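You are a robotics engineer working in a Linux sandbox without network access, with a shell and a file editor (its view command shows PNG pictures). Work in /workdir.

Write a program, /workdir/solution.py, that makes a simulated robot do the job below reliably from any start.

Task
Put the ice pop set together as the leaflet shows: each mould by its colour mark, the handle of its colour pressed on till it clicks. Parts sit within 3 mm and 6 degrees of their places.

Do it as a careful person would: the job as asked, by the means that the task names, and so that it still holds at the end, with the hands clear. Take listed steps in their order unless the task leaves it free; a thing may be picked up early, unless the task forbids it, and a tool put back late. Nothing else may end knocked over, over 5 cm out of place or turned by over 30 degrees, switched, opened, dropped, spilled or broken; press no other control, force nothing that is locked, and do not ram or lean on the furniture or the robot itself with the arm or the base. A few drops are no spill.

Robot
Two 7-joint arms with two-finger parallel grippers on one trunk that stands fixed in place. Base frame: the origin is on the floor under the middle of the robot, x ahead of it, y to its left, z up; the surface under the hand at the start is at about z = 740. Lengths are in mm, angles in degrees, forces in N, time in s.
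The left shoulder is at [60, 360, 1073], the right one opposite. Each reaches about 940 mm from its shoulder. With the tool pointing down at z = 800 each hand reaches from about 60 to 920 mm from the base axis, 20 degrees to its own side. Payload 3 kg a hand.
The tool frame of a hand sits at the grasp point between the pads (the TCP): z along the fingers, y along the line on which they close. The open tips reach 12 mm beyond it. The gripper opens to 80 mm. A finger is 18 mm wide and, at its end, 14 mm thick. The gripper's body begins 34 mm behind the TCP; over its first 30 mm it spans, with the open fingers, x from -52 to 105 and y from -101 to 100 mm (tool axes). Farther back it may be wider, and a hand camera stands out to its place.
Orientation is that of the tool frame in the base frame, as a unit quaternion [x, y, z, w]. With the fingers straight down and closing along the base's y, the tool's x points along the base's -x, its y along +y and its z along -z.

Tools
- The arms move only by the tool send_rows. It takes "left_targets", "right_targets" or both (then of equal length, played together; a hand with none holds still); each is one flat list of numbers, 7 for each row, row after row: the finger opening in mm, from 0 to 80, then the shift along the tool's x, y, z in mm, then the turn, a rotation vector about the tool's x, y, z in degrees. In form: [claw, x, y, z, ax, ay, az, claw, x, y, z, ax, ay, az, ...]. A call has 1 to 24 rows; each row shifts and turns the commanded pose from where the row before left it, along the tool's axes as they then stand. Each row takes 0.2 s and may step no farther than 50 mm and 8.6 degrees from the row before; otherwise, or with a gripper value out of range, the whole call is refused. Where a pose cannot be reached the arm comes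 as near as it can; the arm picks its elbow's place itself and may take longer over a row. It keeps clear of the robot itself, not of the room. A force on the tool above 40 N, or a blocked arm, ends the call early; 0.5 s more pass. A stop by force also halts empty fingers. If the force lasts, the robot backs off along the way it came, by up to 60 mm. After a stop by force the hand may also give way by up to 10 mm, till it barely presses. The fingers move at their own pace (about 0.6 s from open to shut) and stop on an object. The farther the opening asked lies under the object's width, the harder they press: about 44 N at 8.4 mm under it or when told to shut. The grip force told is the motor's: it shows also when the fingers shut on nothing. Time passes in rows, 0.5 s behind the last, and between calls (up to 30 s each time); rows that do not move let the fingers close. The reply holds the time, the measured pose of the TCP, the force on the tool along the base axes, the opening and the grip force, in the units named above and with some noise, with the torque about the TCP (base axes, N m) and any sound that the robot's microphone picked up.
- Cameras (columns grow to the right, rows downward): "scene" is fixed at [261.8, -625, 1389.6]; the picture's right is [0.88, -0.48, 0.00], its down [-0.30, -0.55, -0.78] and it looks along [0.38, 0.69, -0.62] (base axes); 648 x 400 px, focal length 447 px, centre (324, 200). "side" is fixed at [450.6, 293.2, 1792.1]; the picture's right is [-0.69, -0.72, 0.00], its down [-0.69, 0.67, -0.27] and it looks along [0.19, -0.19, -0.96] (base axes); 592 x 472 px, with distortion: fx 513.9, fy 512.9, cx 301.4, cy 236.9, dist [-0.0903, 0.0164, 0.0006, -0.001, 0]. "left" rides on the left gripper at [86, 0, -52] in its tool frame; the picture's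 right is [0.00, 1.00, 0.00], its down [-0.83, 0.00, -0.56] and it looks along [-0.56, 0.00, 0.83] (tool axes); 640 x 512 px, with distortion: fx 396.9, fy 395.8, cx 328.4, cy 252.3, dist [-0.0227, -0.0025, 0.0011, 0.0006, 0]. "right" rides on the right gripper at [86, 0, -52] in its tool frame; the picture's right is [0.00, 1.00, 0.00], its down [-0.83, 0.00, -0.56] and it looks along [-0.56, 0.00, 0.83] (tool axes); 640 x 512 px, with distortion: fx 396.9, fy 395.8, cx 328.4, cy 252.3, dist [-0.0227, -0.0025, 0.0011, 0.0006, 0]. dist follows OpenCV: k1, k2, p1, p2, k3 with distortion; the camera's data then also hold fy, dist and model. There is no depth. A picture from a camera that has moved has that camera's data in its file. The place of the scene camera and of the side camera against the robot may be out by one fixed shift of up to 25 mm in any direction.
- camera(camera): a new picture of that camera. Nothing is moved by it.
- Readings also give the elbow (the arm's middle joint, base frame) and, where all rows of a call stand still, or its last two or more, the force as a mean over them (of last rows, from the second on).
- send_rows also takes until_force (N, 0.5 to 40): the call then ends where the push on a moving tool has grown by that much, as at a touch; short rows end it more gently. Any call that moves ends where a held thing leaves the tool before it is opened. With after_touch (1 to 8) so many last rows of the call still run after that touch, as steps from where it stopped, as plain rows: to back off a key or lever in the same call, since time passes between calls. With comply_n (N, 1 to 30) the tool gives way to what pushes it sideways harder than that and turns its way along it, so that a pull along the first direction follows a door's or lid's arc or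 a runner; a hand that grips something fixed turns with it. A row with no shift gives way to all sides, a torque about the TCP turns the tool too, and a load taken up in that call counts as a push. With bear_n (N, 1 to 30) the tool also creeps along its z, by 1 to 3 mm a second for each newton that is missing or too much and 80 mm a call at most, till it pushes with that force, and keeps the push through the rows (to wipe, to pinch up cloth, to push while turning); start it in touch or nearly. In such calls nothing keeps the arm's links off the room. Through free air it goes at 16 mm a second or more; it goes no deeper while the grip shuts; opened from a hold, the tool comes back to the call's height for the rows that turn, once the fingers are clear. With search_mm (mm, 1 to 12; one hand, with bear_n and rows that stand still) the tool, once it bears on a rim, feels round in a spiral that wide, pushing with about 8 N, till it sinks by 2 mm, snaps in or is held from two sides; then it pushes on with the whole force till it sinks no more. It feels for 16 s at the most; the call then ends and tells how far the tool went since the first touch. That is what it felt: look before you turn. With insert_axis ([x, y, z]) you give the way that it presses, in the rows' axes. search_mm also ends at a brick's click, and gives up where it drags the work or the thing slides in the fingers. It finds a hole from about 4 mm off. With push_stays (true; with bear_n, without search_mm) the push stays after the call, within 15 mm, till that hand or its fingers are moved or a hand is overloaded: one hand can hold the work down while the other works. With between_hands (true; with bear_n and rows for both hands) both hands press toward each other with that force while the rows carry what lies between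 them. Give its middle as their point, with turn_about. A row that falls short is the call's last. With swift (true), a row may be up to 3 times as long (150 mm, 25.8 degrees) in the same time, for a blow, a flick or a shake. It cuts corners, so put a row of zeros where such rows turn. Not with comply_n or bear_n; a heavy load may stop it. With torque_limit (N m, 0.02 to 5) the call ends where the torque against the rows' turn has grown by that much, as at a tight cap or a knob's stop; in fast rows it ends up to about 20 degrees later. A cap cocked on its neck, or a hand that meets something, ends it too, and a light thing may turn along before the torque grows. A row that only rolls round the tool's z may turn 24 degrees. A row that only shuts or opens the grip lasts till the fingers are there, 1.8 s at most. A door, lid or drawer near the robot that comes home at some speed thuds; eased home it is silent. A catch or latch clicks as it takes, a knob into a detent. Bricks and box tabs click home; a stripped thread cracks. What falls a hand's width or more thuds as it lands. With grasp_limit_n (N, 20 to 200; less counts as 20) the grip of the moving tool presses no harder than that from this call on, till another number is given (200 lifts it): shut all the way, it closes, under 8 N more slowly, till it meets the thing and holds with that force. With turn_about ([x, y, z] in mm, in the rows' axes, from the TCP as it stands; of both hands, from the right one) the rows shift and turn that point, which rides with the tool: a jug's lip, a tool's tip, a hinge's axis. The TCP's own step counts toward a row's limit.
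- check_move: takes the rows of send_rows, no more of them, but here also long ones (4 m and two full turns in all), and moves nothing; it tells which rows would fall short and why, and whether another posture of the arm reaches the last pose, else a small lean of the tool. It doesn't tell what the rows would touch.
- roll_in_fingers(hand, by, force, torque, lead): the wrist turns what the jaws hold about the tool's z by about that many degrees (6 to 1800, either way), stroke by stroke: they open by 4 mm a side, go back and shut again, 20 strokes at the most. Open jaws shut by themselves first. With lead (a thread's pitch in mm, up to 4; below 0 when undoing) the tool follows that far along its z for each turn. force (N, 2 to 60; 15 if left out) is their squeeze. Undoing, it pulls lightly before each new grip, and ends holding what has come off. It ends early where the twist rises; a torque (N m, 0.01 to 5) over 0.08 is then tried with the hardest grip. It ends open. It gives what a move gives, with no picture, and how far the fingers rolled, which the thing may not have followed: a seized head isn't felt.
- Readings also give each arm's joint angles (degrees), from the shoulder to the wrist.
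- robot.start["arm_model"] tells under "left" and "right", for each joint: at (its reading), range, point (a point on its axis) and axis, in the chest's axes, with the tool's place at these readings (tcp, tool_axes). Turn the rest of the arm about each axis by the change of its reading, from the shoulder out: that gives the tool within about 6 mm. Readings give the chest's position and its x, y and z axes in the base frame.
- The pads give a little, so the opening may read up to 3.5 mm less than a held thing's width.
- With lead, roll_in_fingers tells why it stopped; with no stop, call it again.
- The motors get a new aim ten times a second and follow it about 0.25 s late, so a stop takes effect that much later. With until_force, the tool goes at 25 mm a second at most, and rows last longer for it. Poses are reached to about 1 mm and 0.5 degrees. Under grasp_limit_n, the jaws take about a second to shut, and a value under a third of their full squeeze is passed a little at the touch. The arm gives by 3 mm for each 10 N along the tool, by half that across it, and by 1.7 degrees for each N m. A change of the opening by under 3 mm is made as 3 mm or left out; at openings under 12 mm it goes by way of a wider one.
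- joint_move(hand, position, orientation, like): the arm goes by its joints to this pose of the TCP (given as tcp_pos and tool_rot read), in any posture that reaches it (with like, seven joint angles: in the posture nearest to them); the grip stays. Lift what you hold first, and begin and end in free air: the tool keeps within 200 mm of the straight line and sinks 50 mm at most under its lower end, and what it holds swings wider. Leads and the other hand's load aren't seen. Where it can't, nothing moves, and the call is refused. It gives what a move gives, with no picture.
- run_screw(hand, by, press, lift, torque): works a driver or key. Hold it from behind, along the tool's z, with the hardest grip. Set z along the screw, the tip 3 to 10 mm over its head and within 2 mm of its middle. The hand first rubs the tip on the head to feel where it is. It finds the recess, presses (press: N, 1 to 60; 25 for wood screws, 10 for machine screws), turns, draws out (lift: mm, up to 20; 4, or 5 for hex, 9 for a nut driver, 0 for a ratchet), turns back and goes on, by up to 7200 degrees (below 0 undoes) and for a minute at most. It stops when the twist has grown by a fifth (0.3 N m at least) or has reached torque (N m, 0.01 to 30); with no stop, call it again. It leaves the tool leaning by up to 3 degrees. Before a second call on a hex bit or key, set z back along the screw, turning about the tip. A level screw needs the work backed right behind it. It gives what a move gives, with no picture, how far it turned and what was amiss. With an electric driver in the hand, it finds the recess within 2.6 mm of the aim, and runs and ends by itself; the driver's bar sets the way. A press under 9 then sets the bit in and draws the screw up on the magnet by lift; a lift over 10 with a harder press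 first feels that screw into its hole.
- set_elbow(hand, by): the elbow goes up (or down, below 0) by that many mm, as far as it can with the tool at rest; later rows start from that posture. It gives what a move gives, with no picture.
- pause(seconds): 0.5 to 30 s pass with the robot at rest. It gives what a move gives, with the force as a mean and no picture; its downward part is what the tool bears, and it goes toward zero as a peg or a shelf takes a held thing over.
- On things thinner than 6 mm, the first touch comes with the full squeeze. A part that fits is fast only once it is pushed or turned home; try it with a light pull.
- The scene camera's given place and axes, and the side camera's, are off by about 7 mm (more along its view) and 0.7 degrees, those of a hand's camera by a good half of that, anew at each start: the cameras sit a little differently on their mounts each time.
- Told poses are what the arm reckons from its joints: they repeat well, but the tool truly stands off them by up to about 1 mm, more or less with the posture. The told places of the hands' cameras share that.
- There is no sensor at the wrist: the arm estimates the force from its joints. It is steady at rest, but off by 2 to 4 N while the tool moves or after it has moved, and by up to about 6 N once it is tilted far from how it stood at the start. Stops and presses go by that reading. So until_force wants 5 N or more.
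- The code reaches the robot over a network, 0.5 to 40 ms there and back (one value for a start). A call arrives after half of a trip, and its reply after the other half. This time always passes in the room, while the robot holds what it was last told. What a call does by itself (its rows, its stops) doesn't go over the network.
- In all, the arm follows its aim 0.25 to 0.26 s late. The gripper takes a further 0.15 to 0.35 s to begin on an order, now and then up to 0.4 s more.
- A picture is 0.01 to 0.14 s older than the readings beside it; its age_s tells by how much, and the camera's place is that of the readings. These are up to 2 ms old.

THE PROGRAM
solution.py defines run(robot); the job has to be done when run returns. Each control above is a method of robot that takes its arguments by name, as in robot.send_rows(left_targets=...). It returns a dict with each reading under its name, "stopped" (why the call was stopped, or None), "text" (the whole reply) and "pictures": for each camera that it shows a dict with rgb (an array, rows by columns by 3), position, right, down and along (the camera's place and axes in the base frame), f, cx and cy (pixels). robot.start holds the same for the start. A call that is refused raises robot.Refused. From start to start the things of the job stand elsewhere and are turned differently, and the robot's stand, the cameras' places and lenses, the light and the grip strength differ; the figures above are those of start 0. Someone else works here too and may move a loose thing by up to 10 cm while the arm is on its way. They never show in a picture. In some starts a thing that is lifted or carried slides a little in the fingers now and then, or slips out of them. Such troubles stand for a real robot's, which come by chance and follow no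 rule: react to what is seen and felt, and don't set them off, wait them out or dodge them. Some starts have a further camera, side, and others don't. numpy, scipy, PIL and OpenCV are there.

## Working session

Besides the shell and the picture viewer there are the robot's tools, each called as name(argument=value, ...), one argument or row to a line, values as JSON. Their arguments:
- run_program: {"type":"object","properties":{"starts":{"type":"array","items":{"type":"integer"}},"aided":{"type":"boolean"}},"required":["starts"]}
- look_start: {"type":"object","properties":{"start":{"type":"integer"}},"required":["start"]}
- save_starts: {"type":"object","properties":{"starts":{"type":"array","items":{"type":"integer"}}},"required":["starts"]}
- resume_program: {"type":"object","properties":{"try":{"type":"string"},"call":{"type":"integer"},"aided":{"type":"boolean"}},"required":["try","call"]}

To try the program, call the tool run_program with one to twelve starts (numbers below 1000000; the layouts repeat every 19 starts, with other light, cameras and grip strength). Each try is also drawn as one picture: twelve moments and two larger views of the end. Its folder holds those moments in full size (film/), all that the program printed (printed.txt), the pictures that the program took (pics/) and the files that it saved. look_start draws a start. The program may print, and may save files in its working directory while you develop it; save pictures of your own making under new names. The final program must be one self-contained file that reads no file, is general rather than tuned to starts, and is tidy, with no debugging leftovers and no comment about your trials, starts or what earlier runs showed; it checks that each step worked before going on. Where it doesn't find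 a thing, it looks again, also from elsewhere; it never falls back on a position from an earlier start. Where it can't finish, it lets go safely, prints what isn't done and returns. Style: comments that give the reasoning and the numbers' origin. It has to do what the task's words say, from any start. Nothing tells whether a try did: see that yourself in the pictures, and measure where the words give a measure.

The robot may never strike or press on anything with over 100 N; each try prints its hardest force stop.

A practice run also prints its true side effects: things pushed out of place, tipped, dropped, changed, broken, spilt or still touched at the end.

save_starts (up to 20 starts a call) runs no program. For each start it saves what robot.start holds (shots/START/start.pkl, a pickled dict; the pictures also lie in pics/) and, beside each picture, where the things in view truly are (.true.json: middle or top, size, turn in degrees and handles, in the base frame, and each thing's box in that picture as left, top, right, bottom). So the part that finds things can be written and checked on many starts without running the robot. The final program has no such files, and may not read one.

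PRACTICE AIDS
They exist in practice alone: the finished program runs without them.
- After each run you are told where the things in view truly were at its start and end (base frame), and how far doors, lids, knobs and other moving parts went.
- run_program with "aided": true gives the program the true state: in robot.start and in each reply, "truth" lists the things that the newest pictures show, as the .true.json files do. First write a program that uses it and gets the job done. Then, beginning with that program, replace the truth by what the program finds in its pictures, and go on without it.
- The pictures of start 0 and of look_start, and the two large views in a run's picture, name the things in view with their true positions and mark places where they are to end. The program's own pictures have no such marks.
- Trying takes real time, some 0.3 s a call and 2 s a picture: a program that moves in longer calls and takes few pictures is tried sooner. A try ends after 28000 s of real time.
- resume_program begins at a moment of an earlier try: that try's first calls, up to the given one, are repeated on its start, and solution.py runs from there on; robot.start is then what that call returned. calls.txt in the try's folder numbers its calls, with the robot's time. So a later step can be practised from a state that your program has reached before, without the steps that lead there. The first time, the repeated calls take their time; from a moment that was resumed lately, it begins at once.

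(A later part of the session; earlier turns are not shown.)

```bash
cd /workdir; cat src/d_*.py src/e_*.py
```

```text
# ---------------------------------------------------------------------------------------------
# Arms
# ---------------------------------------------------------------------------------------------

class Kinematics:
    """One arm's joints, from the robot's own arm model."""

    # An easy posture with the elbow up and the tool down, and how much straying from it counts.
    EASY = np.array([10., 15, 0, 110, 0, 55, -10])
    STRAY = np.array([.7, .5, 1.1, .5, .8, .7, .35]) / 90

    def __init__(self, start, side):
        model = start['arm_model'][side]
        chest = frame(start['chest axes'], start['chest position'])
        self.at = np.array(model['at'])
        self.low, self.high = np.transpose(model['range'])
        # 8 degrees are kept from every stop, and the elbow stays 12 short of straight (at 27).
        self.limits = self.low + 8, self.high - 8
        self.limits[0][3] = 39
        self.points = moved(chest, np.array(model['point']))
        self.axes = unit(np.array(model['axis']) @ chest[:3, :3].T)
        self.tool = chest @ frame(model['tool_axes'], model['tcp'])
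        self.crosses = np.cross(np.eye(3), self.axes[:, None])
        # Boxes round the upper arm, the forearm, the housing at its end and the wrist, each with
        # the number of the joint that carries it.
        shoulder, elbow, wrist = self.points[[1, 3, 5]]
        upper = frame([np.cross(self.axes[3], self.axes[2]), self.axes[3], self.axes[2]], shoulder)
        upper_length = (inv(upper) @ np.r_[elbow, 1])[2]
        along = self.axes[4] * np.sign(self.axes[4] @ (wrist - elbow))
        fore = frame([np.cross(self.axes[5], along), self.axes[5], along], wrist)
        out = unit(np.cross(self.axes[5], self.tool[:3, 2]))
        out *= np.sign(out @ (self.points[6] - wrist))
        last = frame([out, np.cross(self.tool[:3, 2], out), self.tool[:3, 2]], wrist)
        self.bodies = np.array([upper @ box(-70, 70, -70, 70, 0, upper_length), shift(*elbow) @ slab(150, 150, -75, 75),
                                fore @ box(-60, 60, -60, 60, -384, -150), fore @ box(-55, 55, -120, 120, -200, 55),
                                last @ box(-50, 135, -55, 55, -80, 55)])
        self.carriers = [2, 2, 4, 4, 5]

    def links(self, joints):
        """How each link has moved from the model's posture (postures x 7 x 4 x 4)."""
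        angle = np.radians(joints - self.at)[..., None, None]
        turned = np.eye(3) + np.sin(angle) * self.crosses + (1 - np.cos(angle)) * (self.crosses @ self.crosses)
        out = np.zeros(joints.shape + (4, 4))
        out[..., :3, :3], out[..., 3, 3] = turned, 1
        out[..., :3, 3] = self.points - (turned @ self.points[..., None])[..., 0]
        for joint in range(1, 7):
            out[:, joint] = out[:, joint - 1] @ out[:, joint]
        return out

    def tools(self, joints):
        return self.links(joints)[:, 6] @ self.tool

    def boxes(self, joints, load):
        """Boxes of the arm in each posture, followed by those of `load` (given in the tool frame)."""
        links = self.links(joints)
        return np.concatenate([links[:, self.carriers] @ self.bodies, links[:, 6:] @ self.tool @ load], 1)

    def strain(self, joints):
        """How awkward each posture is: far from the easy one, near a stop or nearly stretched out."""
        room = np.minimum(joints - self.low, self.high - joints)
        return ((((joints - self.EASY) * self.STRAY) ** 2).sum(-1) + (np.maximum(0, 1 - room / 25) ** 2).sum(-1) * 2
                + np.maximum(0, 1 - (joints[..., 3] - 35) / 25) ** 2)

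    def solve(self, targets, seeds, ease=.25, rounds=36):
        """Postures for the targets by damped least squares, and whether each got there."""
        low, high = self.limits
        joints = np.clip(seeds, low, high)
        for count in range(rounds + 1):
            links = self.links(joints)
            tools = links[:, 6] @ self.tool
            # A degree of turn counts like 3.5 mm of shift: the tool is about 200 mm from the wrist.
            error = np.c_[targets[:, :3, 3] - tools[:, :3, 3], untwist(targets @ inv(tools))[:, 3:] * 3.5]
            if count == rounds:
                return joints, norm(error, axis=1) < 1.5
            axes = (links[..., :3, :3] @ self.axes[..., None])[..., 0]
            points = (links[..., :3, :3] @ self.points[..., None])[..., 0] + links[..., :3, 3]
            rates = np.concatenate([np.cross(axes, tools[:, None, :3, 3] - points) * np.pi / 180, axes * 3.5], -1)
            # The spare joint eases the posture, except in the last rounds.
            wish = ((self.EASY - joints) * (self.STRAY * 90) ** 2 + 2 * np.maximum(0, low + 17 - joints)
                    - 2 * np.maximum(0, joints - high + 17)) * (ease if count < rounds - 6 else 0)
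            for _ in range(2):
                rest = error - (wish[:, None] @ rates)[:, 0]
                gain = np.linalg.solve(np.swapaxes(rates, 1, 2) @ rates + .1 * np.eye(6), rest[..., None])
                step = wish + (rates @ gain)[..., 0]
                stuck = ((joints <= low) & (step < 0)) | ((joints >= high) & (step > 0))
                if not stuck.any():
                    break
                rates, wish = rates * ~stuck[..., None], wish * ~stuck
            step /= np.maximum(1, np.abs(step).max(1, keepdims=True) / 25)
            joints = np.clip(joints + step, low, high)

    def postures(self, targets, near):
        """Several postures for each target (targets x 6 x 7) and their strain (inf: not reached)."""
        seeds = np.array([near] + [self.EASY + [0, 0, 0, 0, bend, 0, roll] for bend, roll in
                                   ((0, 70), (0, -130), (90, -110), (-90, 60), (130, 20))])
        joints, reached = self.solve(np.repeat(targets, len(seeds), 0), np.tile(seeds, (len(targets), 1)))
        strain = np.where(reached, self.strain(joints), np.inf)
        return joints.reshape(-1, len(seeds), 7), strain.reshape(-1, len(seeds))



class Trouble(Exception):
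    """A step did not work as planned; the job looks again and tries anew."""


class DeadEnd(Trouble):
    """Trying anew at once would be of no use; the job goes on with other parts first."""


# The arm's force reading is off by up to 6 N, so this is about the least that surely is a touch.
TOUCH = 9.


class Hand:
    """One arm with its gripper and camera: readings, moves, and what it holds."""

    def __init__(self, robot, readings, world, side):
        self.robot, self.readings, self.world, self.side = robot, readings, world, side
        self.arm, self.camera = Kinematics(robot.start, side), Camera()
        self.other = None
        self.aim = self.pose          # the commanded pose, from which the next rows start
        self.order = 80.              # the opening last asked for
        self.part = None
        self.grasp = None             # pose of the tool in the frame of the held part
        self.snapped = False          # a click has been heard in one of its calls
        self.outward = 1 if side == 'left' else -1
        # It waits high over its own end of the table.
        self.home = shift(450, 420 * self.outward, 1060) @ turn(y=180)
        self.home_posture = self.arm.solve(self.home[None], self.arm.EASY[None])[0][0]

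    pose = property(lambda self: frame(Rotation.from_quat(self.read('tool_rot')).as_matrix().T, self.read('tcp_pos')))
    joints = property(lambda self: self.read('joint angles'))
    opening = property(lambda self: float(self.read('gripper_width')))
    part_pose = property(lambda self: self.pose @ inv(self.grasp))

    def read(self, name):
        return np.array(self.readings[f'{self.side}_{name}'], float)

    def call(self, control, **arguments):
        try:
            reply = getattr(self.robot, control)(**arguments)
        except self.robot.Refused as refusal:
            raise Trouble(f'the {self.side} arm refused {control}: {refusal}')
        self.readings.update(reply)
        self.snapped |= 'snap' in reply['text']
        return reply

    def photo(self):
        """Take a picture and let the world model check itself against it."""
        picture = self.call('camera', camera=self.side)['pictures'][self.side]
        other = self.other
        robot = np.concatenate([self.pose @ gripper(self.opening)[:2 * len(FINGER)],
                                other.arm.boxes(other.joints[None], gripper(other.opening))[0]])
        view = View(picture, self.camera, robot, [(hand.part, hand.part_pose) for hand in (self, other) if hand.part])
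        self.world.add(view)
        return view

    def load(self):
        """Boxes of the gripper and of what it holds, in the tool frame."""
        own = gripper(self.opening)
        return np.concatenate([own, inv(self.grasp) @ self.part.shape.boxes]) if self.part else own

    def obstacles(self, without=None):
        """What a plan for this hand must avoid: the things, and the other arm at its waiting place."""
        other = self.other
        return np.concatenate([self.world.boxes(without), other.arm.boxes(other.home_posture[None], other.load())[0]])

    def check_hold(self):
        """Jaws that have shut to under 1.2 mm hold nothing: the thinnest piece, the stick, is 3 mm."""
        if self.part and self.opening < 1.2:
            part, near, self.part = self.part, self.part_pose[:3, 3], None
            self.world.forget(part, near)
            raise Trouble(f'the {part} slipped out of the {self.side} hand')

    def rows(self, target, step):
        """Rows along the straight line from the commanded pose to the target."""
        six = untwist(inv(self.aim) @ target)
        count = int(max(1, np.ceil(norm(six[:3]) / step), np.ceil(norm(six[3:]) / 7)))
        spin = six[3:] / count
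        return [[self.order, *(six[:3] / count) @ turn(*spin * k)[:3, :3], *spin] for k in range(count)]

    def still(self, count):
        return [[self.order, 0, 0, 0, 0, 0, 0]] * count

    def send(self, rows, **options):
        return self.call('send_rows', **{self.side + '_targets': [float(v) for row in rows for v in row]}, **options)

    def arrive(self, reply, target):
        """Note where a move has left the commanded pose. After a stop, emptied jaws get time to shut."""
        self.aim = self.pose if reply['stopped'] else target
        if reply['stopped'] and self.part:
            self.send(self.still(4))
        self.check_hold()

    def line(self, target, step=15., **options):
        """Go straight to the target and come to rest. Returns the reply; it tells of a stop."""
        rows = self.rows(target, step) + self.still(0 if options else 2)
        for first in range(0, len(rows), 24):
            reply = self.send(rows[first:first + 24], **options)
            if reply['stopped']:
                break
        self.arrive(reply, target)
        return reply

    def creep(self, target):
        """Go straight to the target, ready to stop at a touch. Returns whether it got there."""
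        reply = self.line(target, step=5., until_force=TOUCH)
        distance, angle = apart(self.pose, target)
        return not reply['stopped'] and distance < 2.5 and angle < 2

    def jaws(self, opening):
        if opening != self.order:
            self.order = float(opening)
            self.send(self.still(1))

    def options(self, path, around):
        """For tool paths (stops x paths x 4 x 4): the best posture at the first stop from which the arm
        can follow the path with its links clear, and its cost (inf: there is none)."""
        joints, cost = self.arm.postures(path[0], self.joints)
        which, seed = np.nonzero(np.isfinite(cost))
        now, strain = joints[which, seed], cost[which, seed]
        for targets in path if len(which) else []:
            later, reached = self.arm.solve(targets[which], now, ease=0, rounds=7)
            free = clearance(self.arm.boxes(later, GRIPPER[:0]), around, 8) >= 8
            smooth = np.abs(later - now).max(1) < 40
            now, strain = later, np.where(reached & free & smooth, np.maximum(strain, self.arm.strain(later)), np.inf)
        cost[which, seed] = .3 * strain + np.abs(joints[which, seed] - self.joints).max(1) / 1000
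        return joints[np.arange(len(cost)), cost.argmin(1)], cost.min(1)

    def route(self, goal):
        """Postures that lead to the goal posture without touching anything, or None."""
        load, other = self.load(), self.other
        around = np.concatenate([self.world.boxes(), other.arm.boxes(other.joints[None], other.load())[0]])
        ends = np.array([self.joints, goal])
        room = clearance(self.arm.boxes(ends, load), around) - 1.5

        def are_free(postures):
            # Keep 20 mm clear; near the two ends, nearly as much as there is room there.
            margin = np.minimum(20, (room + .4 * np.abs(postures[:, None] - ends).max(-1)).min(1))
            return clearance(self.arm.boxes(postures, load), around, 20) >= margin

        def is_open(first, last):
            return are_free(np.linspace(first, last, int(np.abs(last - first).max() / 1.5) + 2)).all()

        if is_open(*ends):
            return [goal]
        stops, costs = self.detours(ends)
        free = are_free(stops)
        stops, costs = np.concatenate([ends, stops[free]]), np.r_[0, 0, costs[free]]
        lengths = np.abs(stops[:, None] - stops).max(-1) + (costs[:, None] + costs) / 2
        # Only the legs of the shortest route are checked; a blocked one is struck out.
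        leg_is_open = functools.cache(lambda a, b: is_open(stops[a], stops[b]))
        for _ in range(600):
            onward, route = dijkstra(lengths, indices=1, return_predecessors=True)[1], [0]
            if onward[0] < 0:
                break
            while route[-1] != 1:
                route.append(onward[route[-1]])
            blocked = next((leg for leg in zip(route, route[1:]) if not leg_is_open(*leg)), None)
            if blocked is None:
                return list(stops[route[1:]])
            lengths[blocked] = lengths[blocked[::-1]] = np.inf
        return None

    def detours(self, ends):
        """Postures to go by, and what each counts in degrees of way: at each end a step up, back or
        outwards, high postures in between and, as a last resort, some scattered round the ends."""
        away, tools = np.array([-40, 60 * self.outward, 0]), self.arm.tools(ends)
        targets = np.concatenate([shift(z=50) @ tools, shift(z=120) @ tools, shift(z=220) @ tools, tools @ shift(z=-70),
                                  tools @ shift(z=-150), shift(z=100) @ tools @ shift(z=-70), shift(-90, 0, 60) @ tools,
                                  shift(*away + [0, 0, 120]) @ tools, shift(*away * 2 + [0, 0, 200]) @ tools])
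        asides, reached = self.arm.solve(targets, np.tile(ends, (len(targets) // 2, 1)), ease=0)
        high = [[swing, -12, 0, 122, 0, 70, ends[:, 6].mean()] for swing in (-35, -10, 35)]
        scattered = np.repeat(ends, 30, 0) + np.random.default_rng(0).normal(0, 12, (60, 7))
        stops = np.clip(np.concatenate([asides[reached], high, scattered]), *self.arm.limits)
        return stops, np.where(np.arange(len(stops)) < len(stops) - len(scattered), 5, 150)

    def leg(self, target, posture):
        """One leg of a route: by the joints or, if the robot finds no such way, by rows along the same path."""
        try:
            reply = self.call('joint_move', hand=self.side, position=target[:3, 3].tolist(), like=posture.tolist(),
                              orientation=Rotation.from_matrix(target[:3, :3]).as_quat().tolist())
        except Trouble:
            for tool in [*self.arm.tools(np.linspace(self.joints, posture, 6)[1:-1]), target]:
                reply = self.line(tool)
                if reply['stopped']:
                    break
        self.arrive(reply, target)
        if reply['stopped']:
            raise Trouble(f'the {self.side} arm was stopped: {reply["stopped"]}')

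    def travel(self, target, posture, opening=None):
        """Go through free air to the target pose. Empty jaws keep narrow on the way and take their opening there."""
        if opening and not self.part:
            self.jaws(min(opening, self.order))
        route = self.route(posture)
        if route is None:
            raise Trouble(f'the {self.side} arm has no free way')
        # Short legs keep the robot's own path close to the one that was checked.
        stops = []
        for start, end in zip([self.joints] + route, route):
            stops.extend(np.linspace(start, end, int(np.abs(end - start).max() / 60) + 2)[1:])
        for stop, tool in zip(stops, [*self.arm.tools(np.array(stops))[:-1], target]):
            self.leg(tool, stop)
        if opening and not self.part:
            self.order = float(opening)
        # The arm needs some 0.3 s to settle, and a picture may be 0.14 s old.
        self.send(self.still(1))
        self.check_hold()
        if apart(self.pose, target)[0] > 5:
            self.aim = self.pose
            raise Trouble(f'the {self.side} arm fell short')

    def park(self):
        """Go to the waiting place; if the other arm bars the way, that one goes to its own first."""
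        for hand in (self.other, self) if self.route(self.home_posture) is None else (self,):
            if np.abs(hand.joints - hand.home_posture).max() > 10:
                hand.travel(hand.home, hand.home_posture)
```

```bash
cd /workdir; cat src/f_*.py src/g_*.py
```

```text
# ---------------------------------------------------------------------------------------------
# The model of the table
# ---------------------------------------------------------------------------------------------

class Part:
    """A mould or a handle."""

    def __init__(self, colour, shape):
        self.colour, self.shape = colour, shape
        self.pose = None         # where it rests; None while it is held or lost
        self.near = None         # where to look for it first
        self.doubted = False     # a picture has not shown it at its pose
        self.clicked = False
        self.done = False
        self.failures = []       # (step, hand, grasp) of what did not work

    def __str__(self):
        return f'{self.colour} {self.shape.name}'

    def penalty(self, step, hand, grasps):
        """Extra cost for grasps like those with which this step has failed."""
        cost = np.zeros(len(grasps))
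        for failed_step, failed_hand, grasp in self.failures:
            if (failed_step, failed_hand) == (step, hand):
                distance, angle = apart(grasp, grasps)
                cost += np.maximum(0, 1 - distance / 40 - angle / 60)
        return cost


class World:
    """Where everything is, as far as the pictures have told."""

    def __init__(self):
        self.parts = [Part(colour, shape) for shape in (MOULD, HANDLE) for colour in COLOURS]
        self.stand = self.drainer = self.leaflet = self.holes = None
        self.tray = np.zeros((0, 4, 4))
        # Until it has been seen, the arms keep out of all the room that the set may fill.
        self.unseen = [box(450, 900, -600, 700, TABLE, TABLE + 120), box(840, 1100, -280, 350, TABLE, TABLE + 270)]
        self.stand_doubted = False
        self.views = []          # the latest views, since anything was last known to have moved

    def fixtures(self):
        return np.concatenate([ROOM[:0]] + [pose @ boxes for pose, boxes in (
            (self.stand, STAND), (self.drainer, DRAINER), (self.leaflet, LEAFLET)) if pose is not None])

    def boxes(self, without=None):
        parts = [part.pose @ part.shape.boxes for part in self.parts if part.pose is not None and part is not without]
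        return np.concatenate([ROOM, np.reshape(self.unseen, (-1, 4, 4)), self.fixtures(), self.tray] + parts)

    def seat(self, part):
        return self.stand @ shift(*self.holes[part.colour]) @ shift(z=part.shape.seat)

    def is_seated(self, part):
        """Whether the part is seen within the task's 3 mm and 6 degrees, plus half as much for the error of sight."""
        distance, angle = apart(part.pose, self.seat(part) @ np.array([turn(), turn(z=180)]))
        return distance[0] < 4.5 and angle.min() < 9

    def set_stand(self, stand):
        self.stand = stand
        for part in self.parts:
            if part.done:
                part.pose = self.seat(part)

    def rest(self, part, pose):
        """Note where a part has been seen; a handle is done only if it has clicked, too."""
        if part.pose is None or change(pose, part.pose) > 8:
            part.failures = [failure for failure in part.failures if failure[0] != 'pick']
        part.pose, part.near, part.doubted = pose, pose[:3, 3], False
        part.done = self.is_seated(part) and (part.shape is MOULD or part.clicked)
        if part.done:
            part.pose = self.seat(part)

    def forget(self, part, near):
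        part.pose, part.near, part.doubted, part.done, self.views = None, near, False, False, []

    def places(self, view):
        """(part, pose) of all that is known to be there in a view."""
        return [(part, part.pose) for part in self.parts if part.pose is not None] + list(view.loads)

    def sight(self, view, part, slack=1., searching=False):
        """A view prepared for a part. A search must not take the leaflet's prints for it."""
        others = [(other, pose) for other, pose in self.places(view) if other is not part]
        twins = [(other.shape.pieces, pose) for other, pose in others if other.colour == part.colour]
        twins.append(([MARK_PIECES[norm(HOLES - self.holes[part.colour], axis=1).argmin()]], self.stand))
        if searching:
            twins.append(([moved(LEAFLET[0], CUBE)], self.leaflet))
        blockers = np.concatenate([view.robot, self.fixtures()] + [pose @ other.shape.boxes for other, pose in others])
        return Sight(view, part.colour, blockers, twins, slack)

    def add(self, view):
        """Keep a new view, and doubt each part of which it misses much."""
        self.views = self.views[-15:] + [view]
        for part in self.parts:
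            if part.pose is not None and not part.doubted and view.inside(view.project(part.pose[None, :3, 3]))[0]:
                sight = self.sight(view, part)
                # Close to the lens, a small error in a finger or a held part hides much of what is behind.
                sight.blockers = grown(sight.blockers, 3)
                shown, missing, _ = sight.overlap(part.shape, part.pose)
                part.doubted = missing > max(300, shown)

    def locate(self, part):
        """Seek a part in the latest views. Returns a place worth a closer look, if it is not sure."""
        views = self.views
        if len(views) < 2:
            return None
        pose, score = None, 0
        if part.pose is not None:
            showing = [view for view in views if view.inside(view.project(part.pose[None, :3, 3]))[0]]
            if len(showing) >= 2:
                pose, score = best_fit(part.shape, [part.pose], [self.sight(view, part) for view in showing])
        if score < GOOD_FIT:
            found = search(part.shape, [self.sight(view, part, searching=True) for view in views])
            pose, score = max((pose, score), found, key=lambda fit: fit[1])
        # A fit deep within the table or a rack is false, however well it scores.
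        solid = np.concatenate([ROOM[:1], self.stand @ STAND, self.drainer @ DRAINER])
        if score > FAIR_FIT and clearance((pose @ part.shape.boxes)[None], solid)[0] > -6:
            self.rest(part, pose)
            return None
        return pose[:3, 3] if score > .2 else None

    def fit_stand(self, views, stand, anchor=False):
        """Fit the stand, with what is seated in it, to the views. Returns its pose and the share that fits."""
        seated = [part for part in self.parts if part.done]
        pieces = MARK_PIECES + [moved(inv(self.stand) @ part.pose, piece) for part in seated for piece in part.shape.pieces]
        sights = []
        for view in views:
            others = [(part, pose) for part, pose in self.places(view) if part not in seated]
            blockers = np.concatenate([view.robot, stand @ shift(z=-.3) @ STAND] + [pose @ part.shape.boxes for part, pose in others])
            sights.append(Sight(view, 'any', blockers, [(part.shape.pieces, pose) for part, pose in others]))
        return refine(pieces, stand, sights, 10, ON_TABLE, anchor=anchor)

    def fit_drainer(self, views, drainer):
        blockers = np.concatenate([self.stand @ STAND, drainer @ DRAINER[1:]])
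        sights = [Sight(view, 'teal', np.concatenate([view.robot, blockers])) for view in views]
        for sight in sights:
            # Where a part covers the foot's rim, the picture tells nothing of it.
            sight.twins = ndimage.binary_dilation(ndimage.binary_opening(sight.view.masks['any']), iterations=3)
        return refine(FOOT_PIECES, drainer, sights, 10, ON_TABLE)

    def lay_tray(self):
        """The tray is a low slab under the moulds: its rim is 26 mm beyond them at the most."""
        poses = np.array([part.pose for part in self.parts if part.shape is MOULD and part.pose is not None and not part.done])
        if len(poses):
            way = np.median(poses[:, :2, 2], 0)
            place = flat(0, 0, np.degrees(np.arctan2(way[1], way[0])))
            points = moved(inv(place) @ poses, MOULD.points).reshape(-1, 3)
            low, high = points.min(0) - 28, points.max(0) + 28
            self.tray = (place @ box(low[0], high[0], low[1], high[1], 0, TRAY_HEIGHT))[None]


# ---------------------------------------------------------------------------------------------
# Planning. A cost of 1 is about the risk of one hand-over; inf means that it cannot be done.
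# ---------------------------------------------------------------------------------------------

TURNS = twist(np.c_[np.zeros((2000, 3)), Rotation.random(2000, random_state=0).as_rotvec(degrees=True)])
# The hands meet low over the free front of the table, so that a part that slips stays on it.
MEETING_SPOTS = np.array([[x, y, z] for x in (460, 530) for y in (-130, 0, 130) for z in (860, 920, 980, 1040)], float)
# The jaws open 4 mm a side to let go of a seated part: its neighbours are near.
RELEASE = 8.


def swept(tools, load, around, ways):
    """Least gap of a load (one, or one for each tool pose) at the tool poses moved by each of the ways."""
    room = np.full(len(tools), 10.)
    load = np.broadcast_to(load, (len(tools),) + load.shape[-3:])
    for way in ways:
        open_ = room > 0
        room[open_] = np.minimum(room[open_], clearance(way(tools[open_])[:, None] @ load[open_], around, 10))
    return room


BACKWARDS = [lambda tools, by=by: tools @ shift(z=-by) for by in (0, 15, 35, STANDOFF)]
UPWARDS = [lambda tools, by=by: shift(z=by) @ tools for by in (0, 20, 50, 90)]


def plan_placing(hand, part, grasps, widths):
    """For each grasp: the cost of placing the part with it, the part's pose on the stand when it is
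    let go, and the arm's posture above that."""
    world, shape = hand.world, part.shape
    around = hand.obstacles(without=part)
    gaps, halves = np.transpose(list(itertools.product(shape.gaps, (0, 180))))
    releases = np.array([shift(z=gap) @ world.seat(part) @ turn(z=half) for gap, half in zip(gaps, halves)])
    release, grasp = np.nonzero(np.ones((len(releases), 1)) * (grasps[:, 2, 2] < .3) * (grasps[:, 2, 3] > 15))
    tools = releases[release] @ grasps[grasp]
    room = swept(tools, gripper(widths, widths + RELEASE)[grasp], around, UPWARDS)
    free = room > 2
    release, grasp, tools, room = release[free], grasp[free], tools[free], room[free]
    costs, postures = np.full((len(releases), len(grasps)), np.inf), np.zeros((len(releases), len(grasps), 7))
    if free.any():
        hovers = twist(np.outer(shape.hover - gaps[release], [0, 0, 1, 0, 0, 0])) @ tools
        postures[release, grasp], cost = hand.options([hovers, tools], around)
        # A mould should slide as little as may be; a handle is best pressed along the fingers.
        lean = np.degrees(np.arccos(np.clip(-tools[:, 2, 2], -1, 1)))
        cost += (gaps[release] - shape.gaps[0]) / 25 if shape is MOULD else (lean / 55) ** 2
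        costs[release, grasp] = cost + .6 * np.maximum(0, 1 - room / 6)
    best = costs.argmin(0)
    return (costs.min(0) + part.penalty('place', hand, grasps), inv(world.stand) @ releases[best],
            postures[best, np.arange(len(grasps))])


def passing_costs(shape, grasps, widths):
    """Cost of a hand-over from each of these grasps to each plain grasp of the other hand."""
    givers = grasps[:, None] @ gripper(widths, widths + PLAY)
    takers = shape.grasps[shape.grasps.plain]
    # With the tools less than 70 degrees apart the wrists would meet; 120 suits both arms.
    angles = np.degrees(np.arccos(np.clip(grasps[:, :3, 2] @ takers.pose[:, :3, 2].T, -1, 1)))
    costs = np.where(angles > 70, 1 + takers.cost + np.abs(angles - 120) / 200, np.inf)
    for column, taker in zip(costs.T, takers):
        some = np.isfinite(column)
        room = clearance(givers[some], taker.pose @ gripper(taker.width, taker.width + PLAY), 10)
        column[some] += np.where(room > 3, .5 * (1 - room / 10), np.inf)
    return costs


@functools.cache
def listed_passing_costs(shape):
    return passing_costs(shape, shape.grasps.pose, shape.grasps.width)


def prospects(hands, part):
    """For each hand and listed grasp: the cost of getting the part into place from there, with up
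    to three hand-overs."""
    grasps = part.shape.grasps
    placing = {hand: plan_placing(hand, part, grasps.pose, grasps.width)[0] for hand in hands}
    costs = placing
    for _ in range(3):
        taking = {hand: (costs[hand] + part.penalty('take', hand, grasps.pose))[grasps.plain] for hand in hands}
        costs = {hand: np.minimum(placing[hand], (listed_passing_costs(part.shape) + taking[hand.other]).min(1))
                 for hand in hands}
    return costs


def way_out(part, tool, width, around):
    """The best two shifts that take a gripped part out of its place, and their cost: straight up,
    or first along the part, along the fingers or sideways, as from under the drainer's top."""
    sideways = [[reach * np.cos(angle), reach * np.sin(angle), 5] for reach in (25, 60) for angle in np.arange(12) * np.pi / 6]
    firsts = np.array([[0, 0, 55], *np.outer([55, -55], part.pose[:3, 2]), -55 * tool[:3, 2]] + sideways)
    lasts = firsts * [1, 1, 0] + [0, 0, 95]
    shares = np.array([.05, .12, .25, .4, .6, .8, 1])[:, None, None]
    stops = np.concatenate([shares * firsts, firsts + shares * (lasts - firsts)])
    shifts = twist(np.concatenate([stops, 0 * stops], -1)).reshape(-1, 1, 4, 4)
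    boxes = part.pose @ part.shape.boxes
    # The part touches what it rests on, and may seem to overlap it by the error of sight.
    part_room = clearance(shifts @ boxes, around, 6) - min(0, clearance(boxes[None], around)[0])
    room = np.minimum(part_room + 1, clearance(shifts @ tool @ gripper(width), around, 6)).reshape(len(stops), -1)
    costs = 1.5 * np.maximum(0, 1 - room / 6).mean(0) + np.maximum(0, 1 - room.min(0)) + norm(firsts[:, :2], axis=1) / 300
    best = costs.argmin()
    return [shift(*firsts[best]), shift(*lasts[best])], costs[best] if room.min(0)[best] > -2 else np.inf


def pick_obstacles(hand, part):
    """A mould may lie on the tray even if that has been moved, so the fingers stay above a rim's height."""
    around = hand.obstacles(without=part)
    floor = flat(*part.pose[:2, 3], 0) @ slab(170, 170, 0, TRAY_HEIGHT)
    return np.concatenate([around, floor[None]]) if part.shape is MOULD else around


def plan_pick(hands, part):
    """The hand, grasp and way out with the least cost up to the part's place, or None.

    Next to the drainer the wide palm may need the tool skewed; the part then turns square to the pads.
    """
    listed, later = part.shape.grasps, prospects(hands, part)
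    index, skew = np.transpose(list(itertools.product(range(len(listed)), range(-32, 33, 8))))
    back = twist(np.outer(listed.back[index], [0, 0, 1, 0, 0, 0]))
    grasps = listed.pose[index] @ back @ twist(np.outer(skew, [0, 0, 0, 1, 0, 0])) @ inv(back)
    widths, tools = listed.width[index], part.pose @ grasps
    openings = widths + PLAY + .4 * np.abs(skew)
    # Skewed by much more than its diagonal's 14 degrees, a stick gripped by its edges rolls over.
    risk = listed.cost[index] + np.abs(skew) / 20 + 2 * (np.abs(skew) > 16)
    choices = []
    for hand in hands:
        around = pick_obstacles(hand, part)
        cost = risk + later[hand][index] + part.penalty('pick', hand, grasps)
        some = np.flatnonzero(np.isfinite(cost) & (tools[:, 2, 2] < -.2))
        some = some[swept(grasps[some], gripper(openings[some]), part.shape.boxes, BACKWARDS) > 1]
        room = swept(tools[some], gripper(widths[some], openings[some]), around, BACKWARDS)
        cost[some] += np.where(room > .3, 2 * np.maximum(0, 1 - room / 6) ** 2, np.inf)
        some = some[np.isfinite(cost[some])]
        if len(some):
            postures, strain = hand.options([tools[some] @ shift(z=-STANDOFF), tools[some], shift(z=95) @ tools[some]], around)
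            choices += [(total, hand, k, posture) for total, k, posture in zip(cost[some] + strain, some, postures)]
    best, least = None, np.inf
    for cost, hand, k, posture in sorted(choices, key=lambda choice: choice[0])[:60]:
        if cost < least:
            shifts, extra = way_out(part, tools[k], widths[k], hand.obstacles(without=part))
            if cost + extra < least:
                least = cost + extra
                best = SimpleNamespace(hand=hand, grasp=grasps[k], square=listed.pose[index[k]], width=widths[k],
                                       opening=openings[k], posture=posture, way_out=shifts, cost=least)
    return best


def plan_meeting(giver, take):
    """Where the hands can meet for the other one's grasp `take`: the part's pose and both postures, or None."""
    taker, around, back = giver.other, giver.world.boxes(), shift(z=-STANDOFF)
    giving, taking = gripper(giver.opening, giver.opening + PLAY), gripper(take.width, take.width + PLAY)
    if min(swept(giver.grasp[None], giving, take.pose @ taking, BACKWARDS),
           swept(take.pose[None], taking, giver.grasp @ giving, BACKWARDS)) < 3:
        return None
    # Each hand is at ease pointing forward, down and toward the other.
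    ease = sum((TURNS @ grasp)[:, :3, 2] @ unit(np.array([.3, -.75 * hand.outward, -.6]))
               for hand, grasp in ((giver, giver.grasp), (taker, take.pose)))
    turns = TURNS[np.argsort(-ease)[:60]]
    poses = np.array([shift(*spot) @ one for spot in MEETING_SPOTS for one in turns])
    load = np.concatenate([giver.grasp @ giver.load(), giver.grasp @ back @ giving, take.pose @ back @ taking, take.pose @ taking])
    poses = poses[clearance(poses[:, None] @ load, around) >= 25]
    poses = poses[np.argsort(poses[:, 2, 3], kind='stable')[:600]]
    if not len(poses):
        return None
    holding, first = giver.options([poses @ giver.grasp, poses @ giver.grasp @ back], around)
    coming, second = taker.options([poses @ take.pose @ back, poses @ take.pose], around)
    costs = first + second + (poses[:, 2, 3] - TABLE) / 200
    for k in np.argsort(costs)[:40]:
        if np.isfinite(costs[k]):
            there = taker.arm.solve(poses[k:k + 1] @ take.pose, coming[k:k + 1], ease=0, rounds=7)[0]
            arms = giver.arm.boxes(holding[k:k + 1], giving), taker.arm.boxes(there, taking)
            links = len(giver.arm.bodies)
            if all(clearance(one[:, :links], other[0])[0] > 10 for one, other in (arms, arms[::-1])):
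                return SimpleNamespace(pose=poses[k], holding=holding[k], coming=coming[k], take=take)
    return None


def plan_hand_over(giver, limit):
    """The best hand-over that gets the held part into place for less than `limit`, or None."""
    part, taker = giver.part, giver.other
    grasps = part.shape.grasps
    later = prospects((giver, taker), part)[taker] + part.penalty('take', taker, grasps.pose)
    costs = passing_costs(part.shape, giver.grasp[None], np.array([giver.opening]))[0] + later[grasps.plain]
    meetings = (plan_meeting(giver, grasps[grasps.plain][k]) for k in np.argsort(costs)[:20] if costs[k] < limit)
    return next((meeting for meeting in meetings if meeting), None)


def plan_put_down(hand):
    """A tool pose that lays the held part low on a free place of the table, and the posture above it."""
    tools, load = TURNS[TURNS[:, 2, 2] < -.6], hand.load()
    tools[:, 2, 3] = TABLE + 3 - moved(tools[:, None] @ load, CUBE)[..., 2].min((1, 2))
    tools = tools[np.argsort((tools @ inv(hand.grasp))[:, 2, 3])[:60]]
    tools = np.concatenate([shift(x, y * hand.outward) @ tools for x in (430, 490) for y in (-50, 100, 250)])
    around = hand.obstacles()
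    postures, costs = hand.options([shift(z=80) @ tools, tools], around)
    costs += (tools @ inv(hand.grasp))[:, 2, 3] / 20 + np.where(swept(tools, load, around[1:], UPWARDS) >= 10, 0, np.inf)
    if not np.isfinite(costs.min()):
        raise DeadEnd(f'there is no free place to lay the {hand.part} down')
    return tools[costs.argmin()], postures[costs.argmin()]


# Turns of the tool for pictures from above, and for pictures from the side.
LOOKING = np.array([turn(z=yaw) @ turn(y=180 + pitch) @ turn(x=roll)
                    for yaw in range(-120, 121, 20) for pitch in (-20, 0, 17, 34, 55) for roll in (-30, 0, 30)])
WATCHING = np.array([turn(z=yaw) @ turn(y=180 + pitch) @ turn(x=roll)
                     for yaw in range(-150, 151, 15) for pitch in (-8, -20, -32, -44) for roll in (-20, 0, 20)])


def viewpoints(hand, turns, spot, distance, around):
    """For each turn of the tool: its pose and the arm's posture with the camera aimed at the spot,
    the cost of that, and the direction of sight."""
    # The fingers fill the picture's lower corners, so the spot is put a little above the middle.
    cameras = turns @ HAND_CAMERA
    ways = cameras[:, :3, :3] @ unit(np.array([0, -.12, 1]))
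    tools = turns.copy()
    tools[:, :3, 3] = spot - ways * distance - cameras[:, :3, 3]
    postures, costs = hand.options([tools], around)
    costs += np.where(clearance(hand.arm.boxes(postures, hand.load()), around, 20) >= 20, 0, np.inf)
    return tools, postures, costs, ways


def hidden_shares(tools, costs, points, blockers):
    """For each tool pose that can be taken: the share of the points that its camera cannot see."""
    origins = (tools @ HAND_CAMERA)[:, :3, 3]
    return np.array([np.mean(first_hit(origin, points - origin, blockers) < .97) if np.isfinite(cost) else 1.
                     for origin, cost in zip(origins, costs)])


def plan_looks(hand, points, distance, earlier, roll):
    """The best few (cost, hand, tool pose, posture) for a picture of the points from another side
    than the earlier views; with `roll`, also with the camera turned another way."""
    spot = points.mean(0)
    tools, postures, costs, ways = viewpoints(hand, LOOKING, spot, distance, hand.obstacles())
    costs += np.maximum(0, np.degrees(np.arccos(-ways[:, 2])) - (35 if earlier else 15)) / 15
    costs += 2 * hidden_shares(tools, costs, points, hand.world.fixtures())
    for view in earlier:
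        before = unit(spot - view.pose[:3, 3])
        costs += np.maximum(0, 45 - np.degrees(np.arccos(np.clip(ways @ before, -1, 1)))) / 25
        costs += roll * np.maximum(0, 100 - apart(view.pose, tools @ HAND_CAMERA)[1]) / 25
    costs += 3 * bool(hand.part)
    return [(costs[k], hand, tools[k], postures[k]) for k in np.argsort(costs)[:5] if np.isfinite(costs[k])]


def plan_watch(hand, low):
    """Tool pose and posture from which the other hand sees the held part and the stand, and stays
    clear of this hand on its way down to the tool pose `low`; or None.

    A part can slide and swing only across the jaws' line, which the holding hand's own camera sees
    edge on. So the other one looks along that line as nearly as it can.
    """
    world, part = hand.world, hand.part
    down = hand.arm.solve(low[None], hand.joints[None], ease=0, rounds=12)[0][0]
    arm = hand.arm.boxes(np.linspace(hand.joints, down, 3), np.concatenate([hand.load(), gripper(80.)]))
    spot = (hand.part_pose[:3, 3] + world.seat(part)[:3, 3]) / 2
    plans = []
    for distance in (270, 340):
        tools, postures, costs, ways = viewpoints(hand.other, WATCHING, spot, distance, np.concatenate([world.boxes(), *arm]))
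        costs += 4 * np.maximum(0, .8 - np.abs(ways @ hand.pose[:3, 1])) + distance / 200
        costs += 3 * hidden_shares(tools, costs, moved(hand.part_pose, part.shape.points[:30]), hand.pose @ gripper(hand.opening))
        # Seen more flatly than 25 degrees, the marks on the stand shrink to a few pixels.
        costs += 5 * np.maximum(0, .42 + ways[:, 2])
        plans.append((costs.min(), tools[costs.argmin()], postures[costs.argmin()]))
    cost, tool, posture = min(plans, key=lambda plan: plan[0])
    return (tool, posture) if np.isfinite(cost) else None
```

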